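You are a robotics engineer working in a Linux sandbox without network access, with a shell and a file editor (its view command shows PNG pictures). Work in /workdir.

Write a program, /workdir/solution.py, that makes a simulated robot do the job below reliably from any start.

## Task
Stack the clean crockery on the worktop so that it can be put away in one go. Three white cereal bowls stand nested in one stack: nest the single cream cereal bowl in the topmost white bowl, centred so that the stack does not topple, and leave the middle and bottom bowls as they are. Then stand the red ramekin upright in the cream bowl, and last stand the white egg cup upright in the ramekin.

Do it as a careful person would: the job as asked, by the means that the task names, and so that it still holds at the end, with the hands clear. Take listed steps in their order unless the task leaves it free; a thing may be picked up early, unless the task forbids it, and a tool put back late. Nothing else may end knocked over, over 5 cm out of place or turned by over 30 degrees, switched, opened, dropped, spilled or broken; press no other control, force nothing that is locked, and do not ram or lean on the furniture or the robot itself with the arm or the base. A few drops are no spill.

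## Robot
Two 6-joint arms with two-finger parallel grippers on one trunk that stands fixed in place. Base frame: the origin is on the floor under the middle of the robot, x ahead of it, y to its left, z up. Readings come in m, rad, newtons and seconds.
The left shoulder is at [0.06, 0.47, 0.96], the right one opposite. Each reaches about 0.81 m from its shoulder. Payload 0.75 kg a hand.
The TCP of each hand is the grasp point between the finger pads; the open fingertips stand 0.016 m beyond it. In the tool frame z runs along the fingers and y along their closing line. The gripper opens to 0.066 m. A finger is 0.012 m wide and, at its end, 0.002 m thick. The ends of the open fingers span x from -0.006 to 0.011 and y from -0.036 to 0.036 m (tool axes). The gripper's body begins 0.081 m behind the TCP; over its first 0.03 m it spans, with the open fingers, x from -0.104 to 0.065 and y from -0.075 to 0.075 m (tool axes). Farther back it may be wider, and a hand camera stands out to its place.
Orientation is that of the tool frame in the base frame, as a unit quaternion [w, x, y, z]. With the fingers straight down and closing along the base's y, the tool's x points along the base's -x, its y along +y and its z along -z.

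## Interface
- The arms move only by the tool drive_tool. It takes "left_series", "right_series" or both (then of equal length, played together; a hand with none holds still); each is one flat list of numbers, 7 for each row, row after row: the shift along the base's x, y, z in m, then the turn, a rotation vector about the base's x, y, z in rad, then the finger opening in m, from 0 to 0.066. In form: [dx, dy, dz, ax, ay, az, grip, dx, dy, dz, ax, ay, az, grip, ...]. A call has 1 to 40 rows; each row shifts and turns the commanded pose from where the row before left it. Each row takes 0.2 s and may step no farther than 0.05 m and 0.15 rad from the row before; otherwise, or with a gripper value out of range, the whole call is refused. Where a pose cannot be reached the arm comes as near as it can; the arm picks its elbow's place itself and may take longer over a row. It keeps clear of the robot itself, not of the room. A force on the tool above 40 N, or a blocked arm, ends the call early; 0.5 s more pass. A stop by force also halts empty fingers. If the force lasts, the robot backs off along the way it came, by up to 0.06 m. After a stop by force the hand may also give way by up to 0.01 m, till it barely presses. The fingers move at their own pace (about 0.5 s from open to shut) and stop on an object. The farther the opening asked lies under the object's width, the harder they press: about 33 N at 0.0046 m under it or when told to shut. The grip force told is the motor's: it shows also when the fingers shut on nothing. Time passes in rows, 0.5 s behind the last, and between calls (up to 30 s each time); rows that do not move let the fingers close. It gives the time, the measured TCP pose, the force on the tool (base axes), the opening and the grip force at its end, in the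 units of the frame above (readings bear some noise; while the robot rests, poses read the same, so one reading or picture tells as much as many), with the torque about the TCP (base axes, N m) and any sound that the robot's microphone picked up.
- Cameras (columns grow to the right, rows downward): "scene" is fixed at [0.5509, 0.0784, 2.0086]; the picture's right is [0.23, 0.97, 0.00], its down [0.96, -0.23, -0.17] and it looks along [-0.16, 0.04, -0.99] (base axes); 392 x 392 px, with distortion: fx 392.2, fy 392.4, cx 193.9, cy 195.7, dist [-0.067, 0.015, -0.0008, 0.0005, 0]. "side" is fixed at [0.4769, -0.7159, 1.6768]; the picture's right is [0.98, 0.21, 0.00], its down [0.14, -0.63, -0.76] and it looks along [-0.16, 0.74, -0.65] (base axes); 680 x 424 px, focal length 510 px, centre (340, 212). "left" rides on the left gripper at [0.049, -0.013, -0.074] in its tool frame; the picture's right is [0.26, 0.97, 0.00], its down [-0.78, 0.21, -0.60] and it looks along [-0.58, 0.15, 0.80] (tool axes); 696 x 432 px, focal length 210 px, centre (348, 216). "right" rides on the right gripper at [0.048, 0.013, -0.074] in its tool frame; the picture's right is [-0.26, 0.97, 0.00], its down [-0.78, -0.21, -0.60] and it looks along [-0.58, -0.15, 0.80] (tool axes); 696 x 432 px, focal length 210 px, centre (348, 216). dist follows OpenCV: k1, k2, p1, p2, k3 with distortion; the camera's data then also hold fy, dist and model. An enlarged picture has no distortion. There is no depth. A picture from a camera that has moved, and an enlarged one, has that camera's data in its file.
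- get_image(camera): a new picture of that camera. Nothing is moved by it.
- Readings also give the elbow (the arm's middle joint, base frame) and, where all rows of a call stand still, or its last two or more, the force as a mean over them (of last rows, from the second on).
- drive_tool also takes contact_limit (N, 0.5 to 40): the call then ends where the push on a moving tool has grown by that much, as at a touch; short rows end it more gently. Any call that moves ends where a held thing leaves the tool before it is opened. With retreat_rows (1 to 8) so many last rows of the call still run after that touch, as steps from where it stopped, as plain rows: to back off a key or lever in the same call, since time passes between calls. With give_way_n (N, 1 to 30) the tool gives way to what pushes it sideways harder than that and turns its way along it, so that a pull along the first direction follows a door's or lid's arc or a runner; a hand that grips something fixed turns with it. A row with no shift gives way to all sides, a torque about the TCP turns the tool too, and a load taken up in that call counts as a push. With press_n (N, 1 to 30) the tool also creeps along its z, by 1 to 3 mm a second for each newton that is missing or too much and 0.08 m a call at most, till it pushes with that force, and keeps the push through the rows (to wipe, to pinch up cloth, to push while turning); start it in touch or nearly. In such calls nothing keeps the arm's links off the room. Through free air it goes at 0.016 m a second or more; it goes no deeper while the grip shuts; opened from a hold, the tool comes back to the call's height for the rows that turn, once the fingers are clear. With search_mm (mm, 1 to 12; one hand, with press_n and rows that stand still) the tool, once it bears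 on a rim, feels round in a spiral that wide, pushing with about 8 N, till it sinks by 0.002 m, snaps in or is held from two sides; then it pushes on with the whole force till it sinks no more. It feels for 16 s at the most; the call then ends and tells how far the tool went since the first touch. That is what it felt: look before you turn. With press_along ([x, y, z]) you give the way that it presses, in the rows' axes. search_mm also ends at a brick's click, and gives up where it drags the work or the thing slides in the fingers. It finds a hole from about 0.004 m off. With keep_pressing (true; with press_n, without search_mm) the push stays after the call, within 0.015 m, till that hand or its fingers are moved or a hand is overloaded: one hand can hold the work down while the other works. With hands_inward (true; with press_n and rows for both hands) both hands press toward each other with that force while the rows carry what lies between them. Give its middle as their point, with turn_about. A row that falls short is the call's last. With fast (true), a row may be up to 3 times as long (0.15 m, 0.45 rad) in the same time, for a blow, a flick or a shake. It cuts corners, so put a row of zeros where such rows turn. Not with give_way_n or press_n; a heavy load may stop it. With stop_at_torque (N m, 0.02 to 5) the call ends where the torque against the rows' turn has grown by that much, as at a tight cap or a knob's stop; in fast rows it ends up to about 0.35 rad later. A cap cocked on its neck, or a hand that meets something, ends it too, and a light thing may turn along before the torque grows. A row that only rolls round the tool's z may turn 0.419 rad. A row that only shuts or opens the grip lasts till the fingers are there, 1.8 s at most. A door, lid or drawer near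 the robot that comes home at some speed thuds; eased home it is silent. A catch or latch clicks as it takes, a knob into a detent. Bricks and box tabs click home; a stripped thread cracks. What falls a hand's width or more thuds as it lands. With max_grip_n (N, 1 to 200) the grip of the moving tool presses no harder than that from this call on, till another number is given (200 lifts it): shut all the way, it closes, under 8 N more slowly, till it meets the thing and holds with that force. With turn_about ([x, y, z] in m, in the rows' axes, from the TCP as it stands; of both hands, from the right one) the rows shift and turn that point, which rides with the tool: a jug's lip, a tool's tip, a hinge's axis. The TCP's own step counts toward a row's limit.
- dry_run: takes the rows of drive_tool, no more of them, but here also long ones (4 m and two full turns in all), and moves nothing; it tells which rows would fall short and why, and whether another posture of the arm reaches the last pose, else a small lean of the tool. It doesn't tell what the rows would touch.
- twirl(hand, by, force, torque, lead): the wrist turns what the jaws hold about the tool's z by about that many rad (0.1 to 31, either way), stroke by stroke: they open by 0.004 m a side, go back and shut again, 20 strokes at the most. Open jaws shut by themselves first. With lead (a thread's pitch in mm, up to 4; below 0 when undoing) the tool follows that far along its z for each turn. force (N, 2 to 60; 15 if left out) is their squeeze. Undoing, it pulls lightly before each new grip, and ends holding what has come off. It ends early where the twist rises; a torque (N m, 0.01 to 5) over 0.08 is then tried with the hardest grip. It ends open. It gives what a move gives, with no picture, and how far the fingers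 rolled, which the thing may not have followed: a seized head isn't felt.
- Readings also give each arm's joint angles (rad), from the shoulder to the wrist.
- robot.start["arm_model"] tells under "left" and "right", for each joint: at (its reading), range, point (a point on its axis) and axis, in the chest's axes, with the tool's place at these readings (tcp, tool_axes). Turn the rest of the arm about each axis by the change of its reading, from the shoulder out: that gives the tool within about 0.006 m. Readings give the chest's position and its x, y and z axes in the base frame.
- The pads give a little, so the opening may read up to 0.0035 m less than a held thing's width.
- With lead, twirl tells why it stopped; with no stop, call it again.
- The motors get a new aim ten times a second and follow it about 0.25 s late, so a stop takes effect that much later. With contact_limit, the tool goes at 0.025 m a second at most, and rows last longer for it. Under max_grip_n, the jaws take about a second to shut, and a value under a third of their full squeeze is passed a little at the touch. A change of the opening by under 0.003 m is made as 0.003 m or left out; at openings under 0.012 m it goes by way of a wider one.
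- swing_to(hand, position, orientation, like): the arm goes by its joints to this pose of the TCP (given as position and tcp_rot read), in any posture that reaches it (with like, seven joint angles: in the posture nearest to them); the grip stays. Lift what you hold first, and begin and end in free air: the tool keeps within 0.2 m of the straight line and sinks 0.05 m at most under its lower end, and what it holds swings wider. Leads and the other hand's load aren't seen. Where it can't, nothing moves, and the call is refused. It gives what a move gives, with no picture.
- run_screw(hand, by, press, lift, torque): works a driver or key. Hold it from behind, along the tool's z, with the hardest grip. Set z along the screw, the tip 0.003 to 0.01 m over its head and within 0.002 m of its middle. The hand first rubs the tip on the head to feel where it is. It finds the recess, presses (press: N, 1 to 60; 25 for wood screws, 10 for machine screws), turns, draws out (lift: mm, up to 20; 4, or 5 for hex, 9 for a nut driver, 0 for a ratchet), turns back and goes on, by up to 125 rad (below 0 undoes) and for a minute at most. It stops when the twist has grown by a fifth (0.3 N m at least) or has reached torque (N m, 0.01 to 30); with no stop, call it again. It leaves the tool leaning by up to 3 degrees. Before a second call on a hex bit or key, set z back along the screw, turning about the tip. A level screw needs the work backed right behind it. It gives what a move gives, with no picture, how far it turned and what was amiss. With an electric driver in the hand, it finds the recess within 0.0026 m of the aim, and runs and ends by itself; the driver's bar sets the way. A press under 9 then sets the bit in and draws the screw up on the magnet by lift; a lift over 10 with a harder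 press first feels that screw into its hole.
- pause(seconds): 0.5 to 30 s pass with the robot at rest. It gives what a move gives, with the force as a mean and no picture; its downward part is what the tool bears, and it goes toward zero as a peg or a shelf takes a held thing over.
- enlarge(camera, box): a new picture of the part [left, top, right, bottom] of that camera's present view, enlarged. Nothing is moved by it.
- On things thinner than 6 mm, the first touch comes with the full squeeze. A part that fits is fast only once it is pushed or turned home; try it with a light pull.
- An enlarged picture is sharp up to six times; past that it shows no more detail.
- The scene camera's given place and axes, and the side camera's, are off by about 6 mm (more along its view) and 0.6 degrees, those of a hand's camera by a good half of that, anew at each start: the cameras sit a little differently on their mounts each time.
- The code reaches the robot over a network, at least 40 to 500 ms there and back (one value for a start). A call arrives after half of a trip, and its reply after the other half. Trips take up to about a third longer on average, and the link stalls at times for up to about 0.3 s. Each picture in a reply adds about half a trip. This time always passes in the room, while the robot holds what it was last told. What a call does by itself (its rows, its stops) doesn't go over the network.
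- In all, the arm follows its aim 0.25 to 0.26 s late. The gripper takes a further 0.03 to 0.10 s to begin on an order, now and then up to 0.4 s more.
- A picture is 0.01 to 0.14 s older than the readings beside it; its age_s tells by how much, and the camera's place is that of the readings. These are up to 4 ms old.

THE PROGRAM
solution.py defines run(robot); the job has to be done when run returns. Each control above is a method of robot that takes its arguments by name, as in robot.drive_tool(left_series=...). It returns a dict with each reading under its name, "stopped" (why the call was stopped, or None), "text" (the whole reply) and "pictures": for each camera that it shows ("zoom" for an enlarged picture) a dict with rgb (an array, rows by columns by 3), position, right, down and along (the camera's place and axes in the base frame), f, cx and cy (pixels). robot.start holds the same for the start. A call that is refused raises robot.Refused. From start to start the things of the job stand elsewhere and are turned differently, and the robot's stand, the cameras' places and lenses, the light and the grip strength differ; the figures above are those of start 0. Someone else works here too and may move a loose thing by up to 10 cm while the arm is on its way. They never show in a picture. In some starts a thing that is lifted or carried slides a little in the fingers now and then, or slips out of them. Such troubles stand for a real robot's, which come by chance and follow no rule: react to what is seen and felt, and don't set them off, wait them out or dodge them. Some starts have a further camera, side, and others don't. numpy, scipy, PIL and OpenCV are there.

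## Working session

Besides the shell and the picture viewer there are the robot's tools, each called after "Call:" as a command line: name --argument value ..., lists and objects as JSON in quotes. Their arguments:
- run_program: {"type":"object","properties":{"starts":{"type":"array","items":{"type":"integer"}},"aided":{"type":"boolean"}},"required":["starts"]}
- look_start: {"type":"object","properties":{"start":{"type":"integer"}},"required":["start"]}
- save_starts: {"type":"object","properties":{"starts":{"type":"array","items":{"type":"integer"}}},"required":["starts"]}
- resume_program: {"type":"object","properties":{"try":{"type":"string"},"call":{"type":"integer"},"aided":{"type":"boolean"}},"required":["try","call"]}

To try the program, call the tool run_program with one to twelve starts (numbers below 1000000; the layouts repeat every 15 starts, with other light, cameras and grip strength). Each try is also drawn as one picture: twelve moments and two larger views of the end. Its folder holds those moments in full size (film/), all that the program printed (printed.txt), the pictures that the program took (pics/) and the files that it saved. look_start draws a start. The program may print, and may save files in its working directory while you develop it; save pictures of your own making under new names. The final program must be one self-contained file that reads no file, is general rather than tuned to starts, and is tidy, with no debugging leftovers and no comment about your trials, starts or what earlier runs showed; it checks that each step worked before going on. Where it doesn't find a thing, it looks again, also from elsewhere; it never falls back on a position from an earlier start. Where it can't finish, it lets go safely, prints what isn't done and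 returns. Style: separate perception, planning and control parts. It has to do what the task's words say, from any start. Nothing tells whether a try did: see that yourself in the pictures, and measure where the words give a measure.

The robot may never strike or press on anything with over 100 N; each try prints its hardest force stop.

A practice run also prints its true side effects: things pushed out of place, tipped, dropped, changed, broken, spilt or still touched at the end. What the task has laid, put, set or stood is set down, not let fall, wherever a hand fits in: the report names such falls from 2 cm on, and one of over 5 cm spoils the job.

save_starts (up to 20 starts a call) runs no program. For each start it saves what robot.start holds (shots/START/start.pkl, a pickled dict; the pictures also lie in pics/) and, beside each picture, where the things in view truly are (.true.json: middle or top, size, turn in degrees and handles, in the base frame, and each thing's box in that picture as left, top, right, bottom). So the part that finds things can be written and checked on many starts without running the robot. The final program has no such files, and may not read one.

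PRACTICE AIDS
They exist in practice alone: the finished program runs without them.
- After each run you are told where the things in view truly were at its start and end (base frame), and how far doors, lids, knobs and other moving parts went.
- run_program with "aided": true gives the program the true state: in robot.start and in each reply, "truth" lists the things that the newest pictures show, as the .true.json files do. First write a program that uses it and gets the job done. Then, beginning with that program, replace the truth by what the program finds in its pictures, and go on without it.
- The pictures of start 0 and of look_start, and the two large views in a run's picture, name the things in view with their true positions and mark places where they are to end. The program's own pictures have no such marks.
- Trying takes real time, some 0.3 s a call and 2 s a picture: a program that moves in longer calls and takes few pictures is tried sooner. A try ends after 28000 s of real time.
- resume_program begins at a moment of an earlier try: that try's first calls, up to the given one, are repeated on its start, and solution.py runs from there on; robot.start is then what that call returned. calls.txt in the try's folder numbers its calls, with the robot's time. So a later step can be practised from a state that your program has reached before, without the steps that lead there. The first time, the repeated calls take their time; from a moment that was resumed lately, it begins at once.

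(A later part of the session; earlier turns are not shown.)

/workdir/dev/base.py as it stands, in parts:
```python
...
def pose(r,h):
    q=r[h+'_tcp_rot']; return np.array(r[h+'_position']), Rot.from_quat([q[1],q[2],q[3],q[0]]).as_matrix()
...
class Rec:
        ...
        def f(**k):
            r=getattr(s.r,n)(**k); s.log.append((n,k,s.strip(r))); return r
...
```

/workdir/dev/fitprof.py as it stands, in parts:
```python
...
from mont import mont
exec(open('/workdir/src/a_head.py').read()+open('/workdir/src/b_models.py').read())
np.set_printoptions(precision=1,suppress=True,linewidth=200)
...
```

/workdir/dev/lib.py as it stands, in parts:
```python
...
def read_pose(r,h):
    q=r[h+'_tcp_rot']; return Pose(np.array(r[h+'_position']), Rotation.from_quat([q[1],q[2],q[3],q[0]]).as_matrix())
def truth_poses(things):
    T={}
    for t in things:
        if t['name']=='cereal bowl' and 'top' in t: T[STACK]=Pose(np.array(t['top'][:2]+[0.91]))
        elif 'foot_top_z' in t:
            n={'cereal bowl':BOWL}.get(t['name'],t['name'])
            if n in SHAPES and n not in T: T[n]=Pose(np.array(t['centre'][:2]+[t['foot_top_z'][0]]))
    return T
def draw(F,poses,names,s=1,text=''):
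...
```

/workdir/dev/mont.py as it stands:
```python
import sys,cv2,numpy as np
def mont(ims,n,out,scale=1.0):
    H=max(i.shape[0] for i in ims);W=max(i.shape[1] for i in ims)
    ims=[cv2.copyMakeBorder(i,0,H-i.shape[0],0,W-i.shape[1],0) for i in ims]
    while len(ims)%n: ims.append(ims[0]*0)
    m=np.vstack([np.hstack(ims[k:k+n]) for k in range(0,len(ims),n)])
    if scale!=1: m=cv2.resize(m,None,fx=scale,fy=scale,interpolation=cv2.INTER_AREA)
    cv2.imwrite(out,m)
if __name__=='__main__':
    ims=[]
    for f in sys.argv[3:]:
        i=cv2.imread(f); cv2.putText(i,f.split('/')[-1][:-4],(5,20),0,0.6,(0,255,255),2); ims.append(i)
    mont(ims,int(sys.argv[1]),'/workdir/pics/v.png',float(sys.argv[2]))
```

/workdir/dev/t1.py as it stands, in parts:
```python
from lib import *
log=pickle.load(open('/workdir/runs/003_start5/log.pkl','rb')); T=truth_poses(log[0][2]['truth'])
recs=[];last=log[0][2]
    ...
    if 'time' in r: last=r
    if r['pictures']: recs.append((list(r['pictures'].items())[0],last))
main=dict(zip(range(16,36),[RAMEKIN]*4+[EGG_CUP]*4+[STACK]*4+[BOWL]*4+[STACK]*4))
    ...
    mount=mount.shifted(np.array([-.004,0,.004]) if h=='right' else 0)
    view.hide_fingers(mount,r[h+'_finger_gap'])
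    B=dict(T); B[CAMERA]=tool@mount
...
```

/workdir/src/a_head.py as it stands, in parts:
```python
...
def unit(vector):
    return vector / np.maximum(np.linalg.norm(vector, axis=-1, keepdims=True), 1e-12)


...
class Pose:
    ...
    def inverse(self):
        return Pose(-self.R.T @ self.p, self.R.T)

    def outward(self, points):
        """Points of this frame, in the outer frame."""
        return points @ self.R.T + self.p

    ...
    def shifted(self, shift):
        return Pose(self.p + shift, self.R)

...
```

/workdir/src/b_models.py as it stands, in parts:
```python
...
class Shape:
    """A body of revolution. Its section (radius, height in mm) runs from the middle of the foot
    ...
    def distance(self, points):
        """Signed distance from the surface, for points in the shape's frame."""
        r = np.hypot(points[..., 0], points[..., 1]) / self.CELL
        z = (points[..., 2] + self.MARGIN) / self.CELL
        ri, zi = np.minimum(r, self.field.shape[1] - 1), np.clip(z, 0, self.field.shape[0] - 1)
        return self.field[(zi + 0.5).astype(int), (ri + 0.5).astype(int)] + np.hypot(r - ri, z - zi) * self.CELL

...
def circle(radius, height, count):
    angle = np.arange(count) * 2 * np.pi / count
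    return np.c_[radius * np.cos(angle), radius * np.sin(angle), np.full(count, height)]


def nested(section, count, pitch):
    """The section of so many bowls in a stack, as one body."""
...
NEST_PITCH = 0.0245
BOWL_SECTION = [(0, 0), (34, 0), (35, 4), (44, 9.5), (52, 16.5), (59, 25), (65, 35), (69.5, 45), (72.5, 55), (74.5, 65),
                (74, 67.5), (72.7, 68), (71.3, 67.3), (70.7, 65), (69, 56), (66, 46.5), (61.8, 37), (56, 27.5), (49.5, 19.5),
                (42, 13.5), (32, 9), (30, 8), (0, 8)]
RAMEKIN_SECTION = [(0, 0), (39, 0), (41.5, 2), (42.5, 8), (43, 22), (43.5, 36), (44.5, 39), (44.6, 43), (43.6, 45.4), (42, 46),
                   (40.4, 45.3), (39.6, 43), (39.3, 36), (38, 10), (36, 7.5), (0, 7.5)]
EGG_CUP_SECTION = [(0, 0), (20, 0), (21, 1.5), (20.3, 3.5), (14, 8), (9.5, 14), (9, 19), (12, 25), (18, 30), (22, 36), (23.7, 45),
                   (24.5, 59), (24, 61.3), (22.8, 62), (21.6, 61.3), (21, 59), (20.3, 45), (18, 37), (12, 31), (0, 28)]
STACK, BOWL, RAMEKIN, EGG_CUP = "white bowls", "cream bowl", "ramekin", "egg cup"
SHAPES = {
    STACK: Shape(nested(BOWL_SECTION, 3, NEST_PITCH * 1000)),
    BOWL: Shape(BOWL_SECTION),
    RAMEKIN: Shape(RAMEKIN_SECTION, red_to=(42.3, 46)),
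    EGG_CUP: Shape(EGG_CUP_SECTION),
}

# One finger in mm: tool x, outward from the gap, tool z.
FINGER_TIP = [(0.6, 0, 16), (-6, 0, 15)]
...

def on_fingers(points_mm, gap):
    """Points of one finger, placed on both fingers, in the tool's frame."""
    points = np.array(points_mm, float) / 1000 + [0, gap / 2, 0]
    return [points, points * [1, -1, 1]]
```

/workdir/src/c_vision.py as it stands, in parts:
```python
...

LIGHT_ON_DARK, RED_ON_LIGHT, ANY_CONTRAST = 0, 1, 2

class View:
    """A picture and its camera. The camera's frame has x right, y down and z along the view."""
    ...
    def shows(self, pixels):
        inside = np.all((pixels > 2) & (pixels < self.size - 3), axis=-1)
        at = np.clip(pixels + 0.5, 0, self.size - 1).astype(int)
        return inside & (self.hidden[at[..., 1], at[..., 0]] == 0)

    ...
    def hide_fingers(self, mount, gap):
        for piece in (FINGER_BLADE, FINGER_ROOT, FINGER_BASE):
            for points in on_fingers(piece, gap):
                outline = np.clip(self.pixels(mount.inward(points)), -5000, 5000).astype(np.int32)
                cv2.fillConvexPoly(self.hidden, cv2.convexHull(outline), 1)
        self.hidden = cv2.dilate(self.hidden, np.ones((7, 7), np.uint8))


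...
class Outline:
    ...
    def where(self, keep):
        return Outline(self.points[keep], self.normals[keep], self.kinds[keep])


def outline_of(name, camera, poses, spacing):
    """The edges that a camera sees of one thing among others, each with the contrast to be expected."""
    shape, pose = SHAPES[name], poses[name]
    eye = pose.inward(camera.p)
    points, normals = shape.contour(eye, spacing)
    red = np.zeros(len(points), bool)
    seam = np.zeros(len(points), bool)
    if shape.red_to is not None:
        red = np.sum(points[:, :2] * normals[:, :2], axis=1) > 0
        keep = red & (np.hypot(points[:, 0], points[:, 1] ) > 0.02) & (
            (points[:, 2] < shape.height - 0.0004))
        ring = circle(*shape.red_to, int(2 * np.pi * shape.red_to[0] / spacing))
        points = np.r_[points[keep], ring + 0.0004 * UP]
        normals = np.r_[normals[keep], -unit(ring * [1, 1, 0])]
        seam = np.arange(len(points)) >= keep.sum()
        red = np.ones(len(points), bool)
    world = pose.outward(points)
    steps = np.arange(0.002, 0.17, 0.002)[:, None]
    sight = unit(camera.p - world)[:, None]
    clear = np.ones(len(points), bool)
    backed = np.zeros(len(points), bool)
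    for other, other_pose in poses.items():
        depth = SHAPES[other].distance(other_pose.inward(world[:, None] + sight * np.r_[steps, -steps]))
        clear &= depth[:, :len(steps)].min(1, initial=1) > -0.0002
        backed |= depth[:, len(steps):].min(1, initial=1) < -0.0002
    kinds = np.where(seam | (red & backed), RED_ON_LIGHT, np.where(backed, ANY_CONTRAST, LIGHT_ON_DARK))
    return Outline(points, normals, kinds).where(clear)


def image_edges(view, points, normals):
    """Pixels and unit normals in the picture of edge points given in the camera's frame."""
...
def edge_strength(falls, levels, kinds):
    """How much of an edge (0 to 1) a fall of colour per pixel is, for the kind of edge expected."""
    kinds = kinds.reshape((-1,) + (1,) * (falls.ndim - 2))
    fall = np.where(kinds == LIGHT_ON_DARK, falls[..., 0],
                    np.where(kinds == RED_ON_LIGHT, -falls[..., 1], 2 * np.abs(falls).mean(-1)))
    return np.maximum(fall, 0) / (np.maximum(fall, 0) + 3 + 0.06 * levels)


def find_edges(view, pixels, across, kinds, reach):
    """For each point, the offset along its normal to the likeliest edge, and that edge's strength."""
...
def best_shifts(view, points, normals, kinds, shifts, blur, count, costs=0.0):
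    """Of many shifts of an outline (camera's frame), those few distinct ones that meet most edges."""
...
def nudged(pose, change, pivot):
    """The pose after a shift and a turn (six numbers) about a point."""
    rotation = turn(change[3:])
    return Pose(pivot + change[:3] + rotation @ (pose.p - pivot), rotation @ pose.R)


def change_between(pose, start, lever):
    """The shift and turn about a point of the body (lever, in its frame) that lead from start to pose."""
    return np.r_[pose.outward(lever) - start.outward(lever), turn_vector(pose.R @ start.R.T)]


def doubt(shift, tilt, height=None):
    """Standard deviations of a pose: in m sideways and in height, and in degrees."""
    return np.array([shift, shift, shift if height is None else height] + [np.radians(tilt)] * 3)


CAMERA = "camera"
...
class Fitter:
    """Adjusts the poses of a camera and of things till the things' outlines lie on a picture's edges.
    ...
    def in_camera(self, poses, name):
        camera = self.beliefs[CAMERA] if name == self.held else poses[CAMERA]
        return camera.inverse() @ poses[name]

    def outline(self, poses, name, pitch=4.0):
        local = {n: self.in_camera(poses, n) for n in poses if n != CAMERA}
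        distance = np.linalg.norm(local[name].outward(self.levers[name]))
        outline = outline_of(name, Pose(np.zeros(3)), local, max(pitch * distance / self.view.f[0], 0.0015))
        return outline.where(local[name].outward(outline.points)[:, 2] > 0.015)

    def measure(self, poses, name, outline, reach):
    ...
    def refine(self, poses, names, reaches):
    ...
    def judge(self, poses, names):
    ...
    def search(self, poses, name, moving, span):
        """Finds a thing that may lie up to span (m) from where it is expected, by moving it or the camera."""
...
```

View /workdir/pics/v.png

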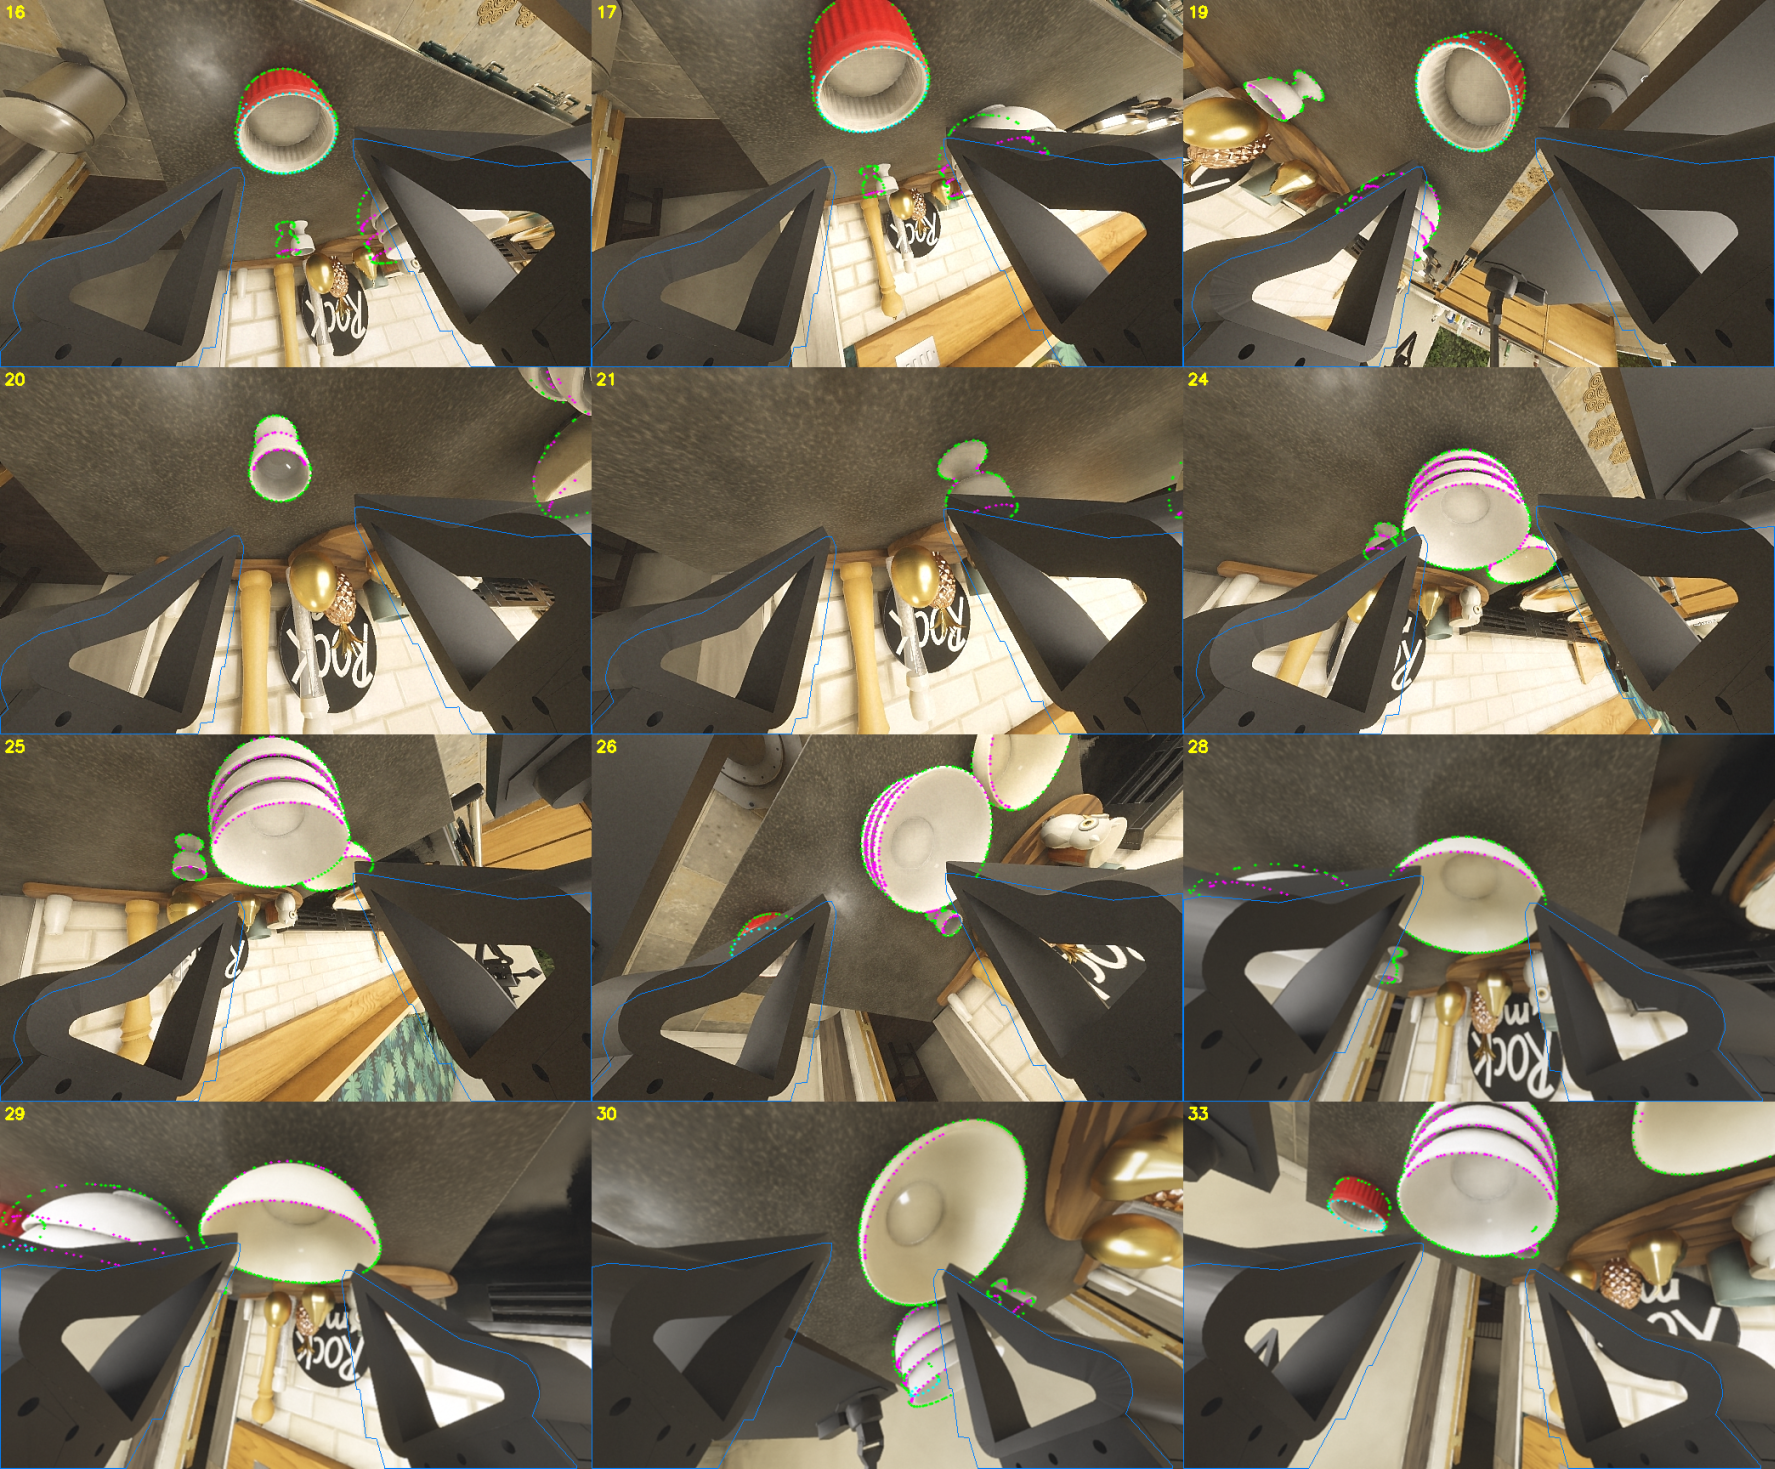

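```bash
cd /workdir; python3 - <<'E'
s=open('src/c_vision.py').read()
old=s[s.index("    red = np.zeros(len(points), bool)\n"):s.index("    world = pose.outward(points)\n    steps")]
new='''    seam = np.zeros(len(points), bool)
    if shape.red_to is not None:
        outer = (np.sum(points[:, :2] * normals[:, :2], axis=1) > 0) & (points[:, 2] < shape.height - 0.0003)
        ring = circle(*shape.red_to, int(2 * np.pi * shape.red_to[0] / spacing))
        inward = unit(np.cross(np.cross(UP, ring), eye - ring)) * -np.sign(eye[2] - shape.height)
        points, normals = np.r_[points[outer], ring], np.r_[normals[outer], inward]
        seam = np.arange(len(points)) >= outer.sum()
'''
s=s.replace(old,new).replace("seam | (red & backed)","seam | (backed & (shape.red_to is not None))")
s=s.replace("LIGHT_ON_DARK, RED_ON_LIGHT, ANY_CONTRAST = 0, 1, 2","LIGHT_ON_DARK, RED_ON_LIGHT, ANY_CONTRAST, FAINT = range(4)")
s=s.replace('''    fall = np.where(kinds == LIGHT_ON_DARK, falls[..., 0],
                    np.where(kinds == RED_ON_LIGHT, -falls[..., 1], 2 * np.abs(falls).mean(-1)))
''','''    either = np.abs(falls.mean(-1)) + np.abs(falls[..., 0] - falls[..., 2]) / 3
    fall = np.select([kinds == LIGHT_ON_DARK, kinds == RED_ON_LIGHT, kinds == ANY_CONTRAST],
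                     [falls[..., 0], -falls[..., 1], 2 * either], 4 * either)
''')
s+='''def finger_outline(mount, gap, nearest):
    """Points along the fingers' edges from the tips back to tool z = nearest, with normals, in the tool's frame."""
    points, tangents = [], []
    for edge in FINGER_EDGES:
        for corners in on_fingers(edge, gap):
            for a, b in zip(corners[:-1], corners[1:]):
                count = max(1, int(np.linalg.norm(b - a) / 0.0015))
                points.append(a + (np.arange(count)[:, None] + 0.5) / count * (b - a))
                tangents.append(np.tile(unit(b - a), (count, 1)))
    points, tangents = np.concatenate(points), np.concatenate(tangents)
    keep = points[:, 2] > nearest
    return points[keep], unit(np.cross(tangents, points - mount.p))[keep]


def refine_mount(shots, nominal, mount, reaches):
    """Adjusts a hand camera's pose on its tool till the fingers' edges match. Returns it with the share that do."""
    stiffness = 1 / doubt(0.005, 0.4) ** 2
    for reach in reaches:
        matrix = np.diag(stiffness)
        pull = -stiffness * change_between(mount, nominal, np.zeros(3))
        matches = []
        for view, gap in shots:
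            points, normals = finger_outline(mount, gap, -0.05)
            pixels, across = image_edges(view, mount.inward(points), normals @ mount.R)
            offsets, strength = find_edges(view, pixels, across, np.full(len(points), FAINT), reach)
            slopes = np.column_stack([
                np.sum((view.pixels(nudged(mount, step, mount.p).inward(points)) - pixels) * across, axis=1)
                for step in 1e-5 * np.eye(6)]) / 1e-5
            scale = 0.08 / np.linalg.norm(points - mount.p, axis=1)
            weights = (strength / (1 + (offsets / scale / (0.4 * reach)) ** 2) / scale / 1.5) ** 2
            matrix += (slopes.T * weights) @ slopes
            pull += (slopes.T * weights) @ offsets
            matches.append((np.clip(strength / 0.5, 0, 1) * np.clip(2 - np.abs(offsets) / scale, 0, 1))[view.shows(pixels)])
        mount = nudged(mount, np.linalg.solve(matrix, pull), mount.p)
    return mount, float(np.concatenate(matches).mean())


def calibrate_mount(shots, nominal):
    """Where a hand's camera truly sits, from pictures of its empty fingers, given as (view, gap)."""
    side, depth = np.arange(-0.012, 0.0121, 0.001), np.arange(-0.016, 0.0161, 0.002)
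    shifts = np.stack(np.meshgrid(side, side, depth), -1).reshape(-1, 3)
    costs = 0.02 * np.sum((shifts / [0.008, 0.008, 0.012]) ** 2, axis=1)
    fits = []
    for view, gap in shots:
        points, normals = finger_outline(nominal, gap, -0.02)
        for shift in best_shifts(view, nominal.inward(points), normals @ nominal.R, np.full(len(points), FAINT),
                                 shifts, 1.5, 4, costs):
            fits.append(refine_mount(shots, nominal, nominal.shifted(-nominal.R @ shift), (9, 9, 7, 7, 5, 5, 4, 3, 3)))
    return max(fits, key=lambda fit: fit[1])


'''
open('src/c_vision.py','w').write(s)
E
cat > dev/t2.py <<'E'
from lib import *
res=[];ims=[]
for i in range(40):
    s=pickle.load(open(f'/workdir/shots/{i}/start.pkl','rb'))
    for h in('left','right'):
        v=View(s['pictures'][h]); nom=read_pose(s,h).inverse()@v.pose; g=s[h+'_finger_gap']
        m,sc=calibrate_mount([(v,g)],nom); e=change_between(m,nom,np.zeros(3))
        res.append((i,h,sc,m,nom,g,e))
pickle.dump([(r[0],r[1],r[2],r[3].p,r[3].R) for r in res],open('/tmp/mounts.pkl','wb'))
E=np.array([r[6] for r in res]); print('mean',E[:,:3].mean(0)*1e3,np.degrees(E[:,3:].mean(0)),'std',E[:,:3].std(0)*1e3,np.degrees(E[:,3:].std(0)))
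print(np.sort([round(r[2]*100) for r in res]))
res.sort(key=lambda r:r[2])
for i,h,sc,m,nom,g,e in res[:4]+res[-2:]:
    v=View(pickle.load(open(f'/workdir/shots/{i}/start.pkl','rb'))['pictures'][h])
    im=np.clip(255*(v.rgb[:,:,::-1]/170)**0.7,0,255).astype(np.uint8).copy()
    for p in v.pixels(m.inward(finger_outline(m,g,-0.06)[0])): cv2.circle(im,tuple((p*16).astype(int)),16,(0,0,255),-1,cv2.LINE_AA,4)
    cv2.putText(im,f'{i} {h} {sc:.2f} {e[:3]*1e3}',(5,140),0,0.6,(255,0,0),2); ims.append(im[120:])
mont(ims,2,'/workdir/pics/v.png')
E
cd dev; time python3 t2.py
```

```text
mean [-6.9 -0.1 -2.6] [-0.1 -0.2 -0. ] std [2.9 2.2 3.3] [0.2 0.2 0.2]
[69 69 69 69 70 70 70 70 70 70 71 71 71 71 71 71 72 72 72 72 72 72 72 72 72 72 72 72 72 72 72 72 72 73 73 73 73 73 73 73 73 73 73 73 73 73 74 74 74 74 74 74 74 74 74 74 74 74 75 75 75 75 75 75 75 75
 75 75 76 76 76 77 77 77 77 77 78 78 78 83]
real	0m33.306s
user	0m33.909s
sys	0m1.244s
```

View /workdir/pics/v.png

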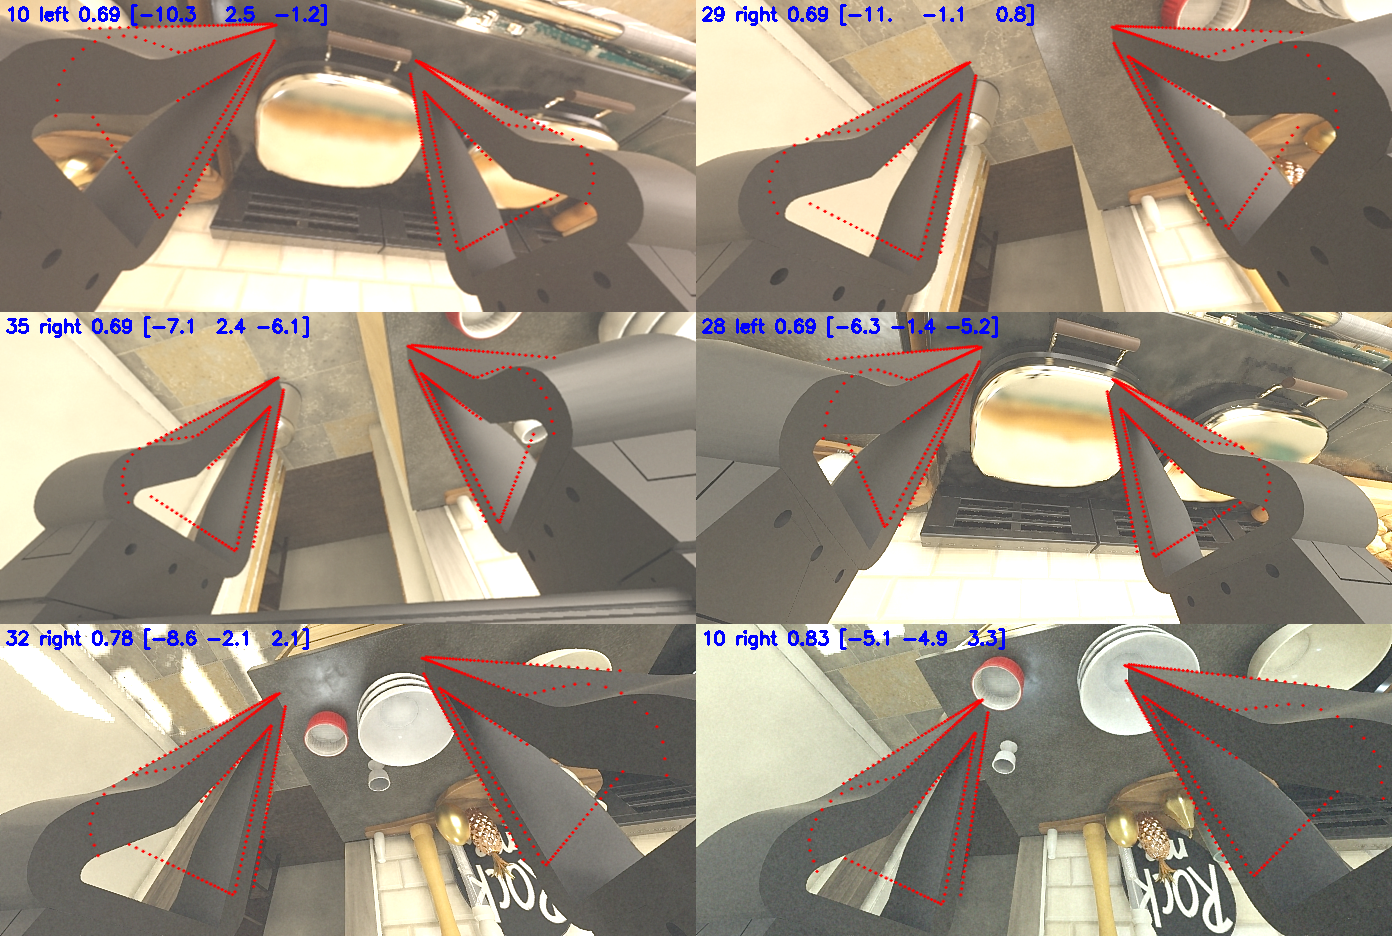

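```bash
cd /workdir; cat > dev/t3.py <<'E'
from lib import *
import lib
from scipy.optimize import least_squares
# vertices (mm) and edges of the finger; anchor shifted so that the mean camera offset is zero
V=np.array([(0.6,0,16),(12.1,4.5,-37.3),(15.8,4.9,-41.7),(19,5.3,-45.6),(20,5.7,-49.3),(19.2,6,-52.3),(17.3,6.3,-54.8),(12.4,6.4,-57.7),
 (0.6,1.5,16),(12.2,22,-36.5),(-6,0,15),(-30.5,5.5,-51),(-3.7,.5,-3.3),(3,4.8,-42),(-23.4,6.1,-54),(11,6.2,-54.3),(10.7,5.8,-50)],float)+[5,0,0]
EDG=[[0,1,2,3,4,5,6,7],[8,9],[10,11],[12,13,16],[12,14,15],[0,10]]
def setmodel(V): lib.FINGER_EDGES[:]=[[tuple(V[k]) for k in e] for e in EDG]
setmodel(V)
sets=[]
for i in range(0,40):
    s=pickle.load(open(f'/workdir/shots/{i}/start.pkl','rb'))
    for h in('left','right'):
        v=View(s['pictures'][h]); sets.append([[(v,s[h+'_finger_gap'])],read_pose(s,h).inverse()@v.pose,f'{i}{h}'])
log=pickle.load(open('/workdir/runs/003_start5/log.pkl','rb')); last=log[0][2]; ex={'left':[],'right':[]}
for n,k,r in log[1:]:
    if 'time' in r: last=r
    for h in ex:
        if h in r['pictures'] and len(ex[h])<3: ex[h].append((View(r['pictures'][h]),last[h+'_finger_gap']))
sets[10][0]+=ex['left']; sets[11][0]+=ex['right']
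def cal(shots,nom):
    m,_=calibrate_mount(shots[:1],nom); v,g=shots[0]
    P,N=finger_outline(m,g,-0.058); k=P[:,2]<-0.025; P,N=P[k],N[k]
    ray=unit(m.inward(np.array([0.002,0,0.016]))); sh=np.array([ray*d+[a,b,0] for d in np.arange(-.008,.008,.0003) for a in(-.0006,0,.0006) for b in(-.0006,0,.0006)])
    c=best_shifts(v,m.inward(P),N@m.R,np.full(len(P),FAINT),sh,2.0,3)
    return max((refine_mount(shots,nom,m.shifted(-m.R@s),(6,6,5,4,3,3)) for s in c),key=lambda f:f[1])
M=[cal(s,n)[0] for s,n,_ in sets]
for it in range(8):
    reach=[10,10,8,6,5,4,3,3][it]; n=len(V)*3+6*len(sets); H=np.zeros((n,n)); b=np.zeros(n); rms=[]
    for si,((shots,nom,_),m) in enumerate(zip(sets,M)):
        o=len(V)*3+6*si; st=1/doubt(0.0035,0.35)**2
        H[o:o+6,o:o+6]+=np.diag(st); b[o:o+6]-=st*change_between(m,nom,np.zeros(3))
        for v,g in shots:
            for e in EDG:
                for a,c in zip(e[:-1],e[1:]):
                    for sg in(1,-1):
                        S=np.array([1,sg,1]); A=(V[a]/1e3+[0,g/2,0])*S; C=(V[c]/1e3+[0,g/2,0])*S
                        cnt=max(2,int(np.linalg.norm(C-A)/0.002)); t=(np.arange(cnt)+.5)/cnt; P=A+t[:,None]*(C-A)
                        px,ac=image_edges(v,m.inward(P),unit(np.cross(C-A,P-m.p))@m.R)
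                        of,sg_=find_edges(v,px,ac,np.full(cnt,FAINT),reach)
                        sl=np.column_stack([np.sum((v.pixels(m.inward(P+d))-px)*ac,1) for d in 1e-5*np.eye(3)])/1e-5
                        J=np.c_[sl*S*(1-t)[:,None]/1e3,sl*S*t[:,None]/1e3,-sl,-np.cross(P-m.p,sl)]
                        w=(sg_/(1+(of/(0.4*reach))**2)/1.5)**2
                        ix=np.r_[3*a:3*a+3,3*c:3*c+3,o:o+6]; H[np.ix_(ix,ix)]+=(J.T*w)@J; b[ix]+=(J.T*w)@of; rms+=list(np.abs(of[sg_>0.4]))
    if it==0: V0=V.copy()
    H[:V.size,:V.size]+=np.eye(V.size)/2.0**2; b[:V.size]-=((V-V0)-(V-V0).mean(0)).ravel()/2.0**2
    x=np.linalg.solve(H,b); V=V+x[:V.size].reshape(-1,3); M=[nudged(m,d,m.p) for m,d in zip(M,x[V.size:].reshape(-1,6))]
    setmodel(V)
    if it in(2,4): M=[cal(s,n)[0] for s,n,_ in sets]
    print(it,np.median(rms))
print([tuple(v.round(1).tolist()) for v in V])
E=np.array([change_between(m,s[1],np.zeros(3)) for m,s in zip(M,sets)]); print('mean',E[:,:3].mean(0)*1e3,np.degrees(E[:,3:].mean(0)),'std',E[:,:3].std(0)*1e3,np.degrees(E[:,3:].std(0)))
sc=[refine_mount(s[0],s[1],m,(3,))[1] for m,s in zip(M,sets)]; print(np.sort(np.round(np.array(sc)*100).astype(int)))
ims=[]
for k,j in [(k,0) for k in np.argsort(sc)[:3]]+[(10,3),(11,2),(11,3)]:
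    v,g=sets[k][0][j]; m=M[k]
    im=np.clip(255*(v.rgb[:,:,::-1]/170)**0.7,0,255).astype(np.uint8).copy()
    for p in v.pixels(m.inward(finger_outline(m,g,-0.06)[0])): cv2.circle(im,tuple((p*16).astype(int)),16,(0,0,255),-1,cv2.LINE_AA,4)
    cv2.putText(im,f'{sets[k][2]} {sc[k]:.2f} {E[k,:3]*1e3}',(5,140),0,0.6,(255,0,0),2); ims.append(im[120:])
mont(ims,2,'/workdir/pics/v.png')
pickle.dump({s[2]:(m.p,m.R) for s,m in zip(sets,M)},open('/tmp/mounts.pkl','wb'))
E
cd dev; time python3 t3.py
```

```text
0 1.1289866715669632
1 0.4825344868004322
2 0.40811436623334885
3 0.23665685951709747
4 0.19870403409004211
5 0.17849770188331604
6 0.17411600053310394
7 0.1710694581270218
[(8.9, -0.1, 15.5), (18.7, 6.0, -37.2), (20.7, 5.8, -40.6), (26.5, 6.7, -46.4), (27.9, 7.2, -50.2), (27.3, 7.9, -53.2), (26.4, 6.2, -56.5), (19.6, 7.0, -58.8), (8.7, 2.3, 15.5), (19.4, 24.1, -36.7), (-0.8, -0.3, 14.9), (-24.6, 6.3, -51.3), (2.7, 1.7, -2.1), (10.7, 6.2, -43.8), (-16.8, 7.0, -56.4), (18.1, 6.0, -56.6), (17.5, 7.0, -51.0)]
mean [ 0.  -0.1 -0. ] [ 0.  0. -0.] std [3.  2.2 3.6] [0.2 0.2 0.2]
[91 93 93 93 93 93 93 94 94 94 94 94 94 94 95 95 95 95 95 95 95 95 95 95 95 95 95 95 95 95 96 96 96 96 96 96 96 96 96 96 96 96 96 96 96 96 96 96 96 96 96 96 96 96 96 97 97 97 97 97 97 97 97 97 97 97
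 97 97 97 97 97 97 97 97 97 98 98 98 98 98]
real	2m16.885s
user	2m15.911s
sys	0m6.214s
```

View /workdir/pics/v.png

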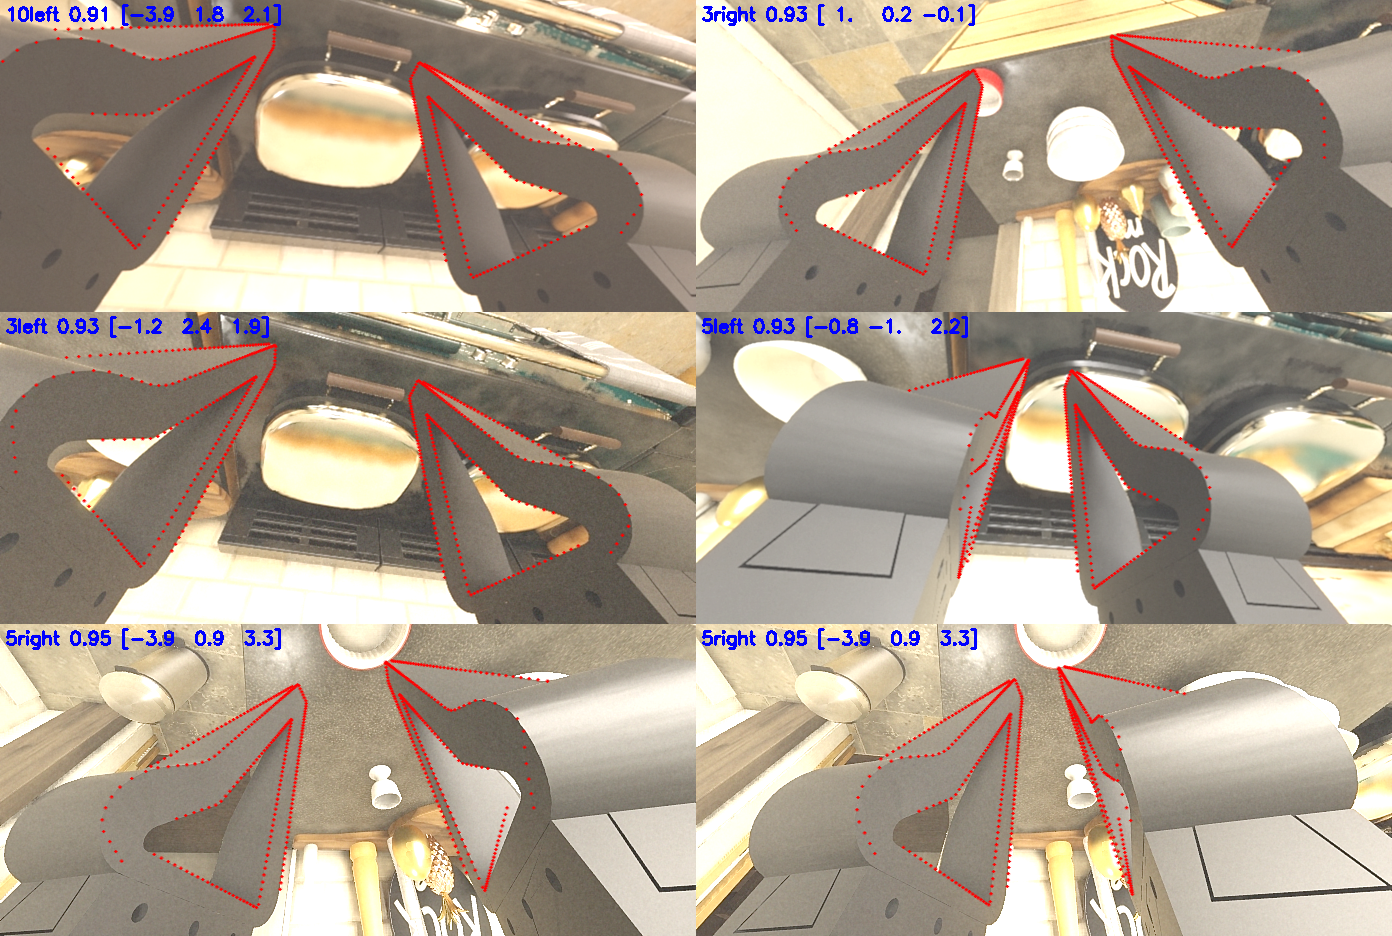

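```bash
cd /workdir; python3 - <<'E'
s=open('src/b_models.py').read()
old=s[s.index("# One finger in mm"):s.index("def on_fingers")]
new='''# One finger in mm: tool x, outward from the gap, tool z. Its edges, and the convex pieces that it is made of.
FINGER_BACK = [(8.9, -0.1, 15.5), (18.7, 6.0, -37.2), (20.7, 5.8, -40.6), (26.5, 6.7, -46.4), (27.9, 7.2, -50.2),
               (27.3, 7.9, -53.2)]
FINGER_EDGES = [
    [(-24.6, 6.3, -51.3), (-0.8, -0.3, 14.9)] + FINGER_BACK,
    [(8.7, 2.3, 15.5), (19.4, 24.1, -36.7)],
    [(17.5, 7.0, -51.0), (10.7, 6.2, -43.8), (2.7, 1.7, -2.1), (-16.8, 7.0, -56.4), (18.1, 6.0, -56.6)],
]
FINGER_BLADE = [(-0.8, 0, 15.5), (8.9, 0, 15.5), (-0.8, 2.3, 15.5), (8.9, 2.3, 15.5),
                (-19.5, 5, -37), (19, 6, -37), (-19.5, 24, -37), (19.4, 24, -37)]
FINGER_ROOT = [(x, y, z) for y in (6, 26.5) for x, z in ((19, -37), (26.5, -45.5), (28.5, -51), (26, -57), (-25, -54), (-19.5, -37))]
FINGER_BASE = list(itertools.product((-19, 19.5), (7, 26.5), (-55, -81)))


'''
open('src/b_models.py','w').write(s.replace(old,new))
s=open('src/c_vision.py').read()
old=s[s.index("def calibrate_mount"):]
new='''def calibrate_mount(shots, nominal):
    """Where a hand's camera truly sits, from pictures of its empty fingers, given as (view, gap).
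    The tips give the line of sight; the near parts of the fingers give the distance along it."""
    view, gap = shots[-1]

    def candidates(mount, nearest, shifts, count, costs=0.0):
        points, normals = finger_outline(mount, gap, nearest)
        found = best_shifts(view, mount.inward(points), normals @ mount.R, np.full(len(points), FAINT), shifts, 1.7, count, costs)
        return [mount.shifted(-mount.R @ shift) for shift in found]

    side, depth = np.arange(-0.012, 0.0121, 0.001), np.arange(-0.016, 0.0161, 0.002)
    box = np.stack(np.meshgrid(side, side, depth), -1).reshape(-1, 3)
    fits = []
    for rough in candidates(nominal, -0.02, box, 4, 0.02 * np.sum((box / [0.008, 0.008, 0.012]) ** 2, axis=1)):
        rough = refine_mount(shots, nominal, rough, (9, 7, 5, 4))[0]
        line = np.arange(-0.008, 0.008, 0.0003)[:, None] * unit(rough.inward(0.016 * UP))
        fits += [refine_mount(shots, nominal, mount, (7, 6, 5, 4, 3, 3)) for mount in candidates(rough, -0.06, line, 1)]
    return max(fits, key=lambda fit: fit[1])


'''
s=s.replace(old,new).replace("finger_outline(mount, gap, -0.05)","finger_outline(mount, gap, -0.06)")
open('src/c_vision.py','w').write(s)
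E
cat > dev/t2.py <<'E'
from lib import *
ref=pickle.load(open('/tmp/mounts.pkl','rb')); D=[];S=[]
for i in range(40):
    s=pickle.load(open(f'/workdir/shots/{i}/start.pkl','rb'))
    for h in('left','right'):
        v=View(s['pictures'][h]); nom=read_pose(s,h).inverse()@v.pose
        m,sc=calibrate_mount([(v,s[h+'_finger_gap'])],nom); D.append(np.linalg.norm(m.p-ref[f'{i}{h}'][0])); S.append(sc)
print('max diff mm',np.sort(D)[-5:]*1e3,'min score',np.sort(S)[:5]*100)
E
cat > dev/t4.py <<'E'
from lib import *
import lib
# refine the sections: move each corner along its normal
log=pickle.load(open('/workdir/runs/003_start5/log.pkl','rb')); T=truth_poses(log[0][2]['truth'])
ref=pickle.load(open('/tmp/mounts.pkl','rb'))
recs=[];last=log[0][2]
for n,k,r in log[1:]:
    if 'time' in r: last=r
    if r['pictures']: recs.append((list(r['pictures'].items())[0],last))
main=dict(zip(range(16,36),[RAMEKIN]*4+[EGG_CUP]*4+[STACK]*4+[BOWL]*4+[STACK]*4)); main.update({0:BOWL,1:STACK,2:RAMEKIN,3:EGG_CUP}); del main[20]
FS=[]
for i in main:
    (h,c),r=recs[i]; view=View(c); B=dict(T); D={n:doubt(0.0005,0.1) for n in T}
    if i>20: B[EGG_CUP]=Pose(np.array([.595,-.082,.91]))
    if h=='zoom': B[CAMERA]=view.pose; D[CAMERA]=doubt(0.008,0.6); F=Fitter(view,B,D); sp=0.018
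    else:
        mount=Pose(*ref['5'+h]); view.hide_fingers(mount,r[h+'_finger_gap']); B[CAMERA]=read_pose(r,h)@mount; D[CAMERA]=doubt(0.008,4)
        F=Fitter(view,B,D,camera_lever=mount.inward(np.zeros(3))); sp=0.03
    FS.append([F,F.search(B,main[i],CAMERA,sp).poses,main[i],i])
SEC={BOWL:np.array(BOWL_SECTION,float),RAMEKIN:np.array(RAMEKIN_SECTION,float),EGG_CUP:np.array(EGG_CUP_SECTION,float)}
red=np.array([42.3,46])
for it in range(8):
    acc={n:[] for n in SEC}; seam=[]
    for e in FS:
        F,p,n,i=e; e[1]=p=F.refine(p,[n],(5,4,3))
        o,tg,ac,of,st=F.measure(p,n,F.outline(p,n,3),6 if i<4 else 4)
        loc=F.in_camera(p,n); dist=loc.outward(o.points)[:,2]
        mmpx=1e-4/np.abs(np.sum((F.view.pixels(loc.outward(o.points+1e-4*o.normals))-F.view.pixels(loc.outward(o.points)))*ac,1))*1e3
        rz=np.c_[np.hypot(*o.points[:,:2].T),o.points[:,2]]*1e3
        for k in range(len(of)):
            if st[k]<0.35: continue
            if n==RAMEKIN and np.allclose(rz[k],red,atol=0.01): seam.append(-of[k]*mmpx[k]); continue
            if n==STACK:
                if o.kinds[k]!=0: continue
                lv=min(range(3),key=lambda l:abs(SHAPES[BOWL].distance(o.points[k]-[0,0,l*NEST_PITCH]))); rz[k,1]-=lv*NEST_PITCH*1e3
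            acc[BOWL if n==STACK else n].append((*rz[k],of[k]*mmpx[k],1/mmpx[k]*(0.4 if o.kinds[k]==2 else 1)))
    for n,S in SEC.items():
        a=np.array(acc[n]); seg=np.diff(S,axis=0); L=np.linalg.norm(seg,axis=1); sn=np.c_[seg[:,1],-seg[:,0]]/L[:,None]
        vn=unit(np.r_[sn[:1],sn[:-1]+sn[1:],sn[-1:]])
        t=np.clip(np.einsum('ijk,jk->ij',a[:,None,:2]-S[:-1],seg)/L**2,0,1); d=np.linalg.norm(a[:,None,:2]-S[:-1]-t[...,None]*seg,axis=2); j=d.argmin(1); tt=t[np.arange(len(a)),j]
        J=np.zeros((len(a),len(S))); J[np.arange(len(a)),j]=1-tt; J[np.arange(len(a)),j+1]=tt
        w=np.minimum(a[:,3],2.5)**2/(1+(a[:,2]/0.7)**2); Dm=np.diff(np.eye(len(S)),axis=0)
        x=np.linalg.solve((J.T*w)@J+8*np.eye(len(S))+15*Dm.T@Dm,(J.T*w)@a[:,2]); x[[0,-1]]=0
        S+=x[:,None]*vn; S[:,1]=np.maximum(S[:,1],0)
        print(it,n,round(np.median(np.abs(a[:,2])),2),end='; ')
    red[0]+=np.median(seam); print('seam',red)
    sec=lambda n:[tuple(c) for c in SEC[n]]
    SHAPES.update({STACK:Shape(nested(sec(BOWL),3,24.5)),BOWL:Shape(sec(BOWL)),RAMEKIN:Shape(sec(RAMEKIN),tuple(red)),EGG_CUP:Shape(sec(EGG_CUP))})
for n in SEC: print(n,[tuple(c) for c in SEC[n].round(1).tolist()])
ims=[]
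for F,p,n,i in FS:
    e=change_between(p[CAMERA],F.beliefs[CAMERA],F.levers[CAMERA]); print(i,n[:5],f'{F.judge(p,[n]).support[n]:.2f}',e[:3]*1e3,np.degrees(e[3:]))
    if i<4: ims.append(draw(F,p,[n]))
mont(ims,2,'/workdir/pics/v.png')
E
cd dev; python3 t2.py; python3 t4.py
```

```text
max diff mm [0.1 0.1 0.1 0.1 0.2] min score [90.3 91.7 91.9 91.9 92.7]
0 cream bowl 0.11; 0 ramekin 0.16; 0 egg cup 0.14; seam [42.3 46. ]
1 cream bowl 0.1; 1 ramekin 0.14; 1 egg cup 0.1; seam [42.3 46. ]
2 cream bowl 0.1; 2 ramekin 0.15; 2 egg cup 0.09; seam [42.2 46. ]
3 cream bowl 0.1; 3 ramekin 0.16; 3 egg cup 0.09; seam [42.2 46. ]
4 cream bowl 0.1; 4 ramekin 0.17; 4 egg cup 0.08; seam [42.2 46. ]
5 cream bowl 0.1; 5 ramekin 0.16; 5 egg cup 0.09; seam [42.2 46. ]
6 cream bowl 0.1; 6 ramekin 0.17; 6 egg cup 0.09; seam [42.2 46. ]
7 cream bowl 0.1; 7 ramekin 0.16; 7 egg cup 0.09; seam [42.2 46. ]
cream bowl [(0.0, 0.0), (32.3, 2.3), (33.5, 5.1), (42.9, 10.9), (50.9, 17.5), (58.3, 25.5), (64.9, 35.1), (69.6, 45.0), (72.6, 55.0), (74.5, 65.0), (74.0, 67.5), (72.7, 67.9), (72.0, 66.9), (72.2, 64.7), (69.8, 55.8), (66.4, 46.4), (62.0, 36.9), (56.1, 27.4), (49.5, 19.5), (42.0, 13.5), (32.0, 9.0), (30.0, 8.0), (0.0, 8.0)]
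ramekin [(0.0, 0.0), (39.3, 0.0), (42.6, 1.3), (42.8, 8.0), (43.2, 22.0), (43.5, 36.0), (44.3, 39.0), (44.8, 43.0), (43.5, 45.3), (42.0, 45.9), (40.4, 45.3), (39.6, 43.0), (39.3, 36.0), (38.0, 10.0), (36.0, 7.5), (0.0, 7.5)]
egg cup [(0.0, 0.0), (20.1, 0.0), (21.1, 1.5), (20.2, 3.5), (14.3, 8.3), (10.5, 14.4), (10.2, 18.8), (12.3, 24.8), (17.8, 30.2), (22.1, 36.0), (23.3, 45.0), (24.6, 59.0), (24.5, 61.7), (22.8, 62.0), (21.7, 61.2), (21.3, 59.0), (20.5, 45.0), (18.1, 37.0), (12.0, 31.0), (0.0, 28.0)]
16 ramek 0.94 [-1.9  3.2  0.4] [4.4 1.8 0.6]
17 ramek 0.98 [ 0.6 -0.2  2.3] [ 4.3  1.6 -0.1]
18 ramek 0.89 [-1.7  1.1  0.5] [4.7 1.8 0.4]
19 ramek 0.93 [-3.2  3.3  0.4] [4.  1.  0.8]
21 egg c 0.99 [-0.3 -5.  -7.3] [ 2.2  3.4 -0.2]
22 egg c 1.00 [-1.  -1.7  0.2] [4.4 0.9 0.3]
23 egg c 1.00 [-1.5  1.   1. ] [3.8 1.2 0.6]
24 white 0.93 [-3.3  0.2  1.5] [3.9 2.4 1. ]
25 white 0.93 [-1.  -1.2  3.2] [ 3.7  2.4 -0.1]
26 white 0.97 [-2.6 -0.1  1.2] [3.7 2.7 0.8]
27 white 0.97 [-3.8  0.1  2. ] [3.6 2.3 1.2]
28 cream 1.00 [-0.4 -3.9 -2.4] [ 1.8 -0.5 -1.1]
29 cream 1.00 [-0.1 -3.8 -2.7] [ 2.8 -1.3 -0.9]
30 cream 0.99 [-0.9 -4.  -2.6] [ 2.  -0.6 -1.2]
31 cream 1.00 [-0.2 -3.5 -2.5] [ 2.4 -0.6 -0.9]
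32 white 0.97 [-1.8 -2.4 -3.7] [ 1.3 -1.2 -1. ]
33 white 0.96 [-1.  -2.9 -3.5] [ 2.  -2.1 -0.8]
34 white 0.97 [-2.5 -2.2 -4.2] [ 1.3 -1.4 -1.1]
35 white 0.96 [-1.5 -1.5 -3.9] [ 1.5 -1.3 -0.8]
0 cream 0.97 [-3.8  6.6 -8.8] [-0.3 -0.5  0.2]
1 white 0.98 [ -1.6   4.3 -14.7] [-0.1  0.  -0. ]
2 ramek 0.91 [ -9.3  11.9 -10.8] [-0.7 -0.5 -0. ]
3 egg c 1.00 [ -2.6   8.2 -15.1] [-0.2 -0.2  0.1]
```

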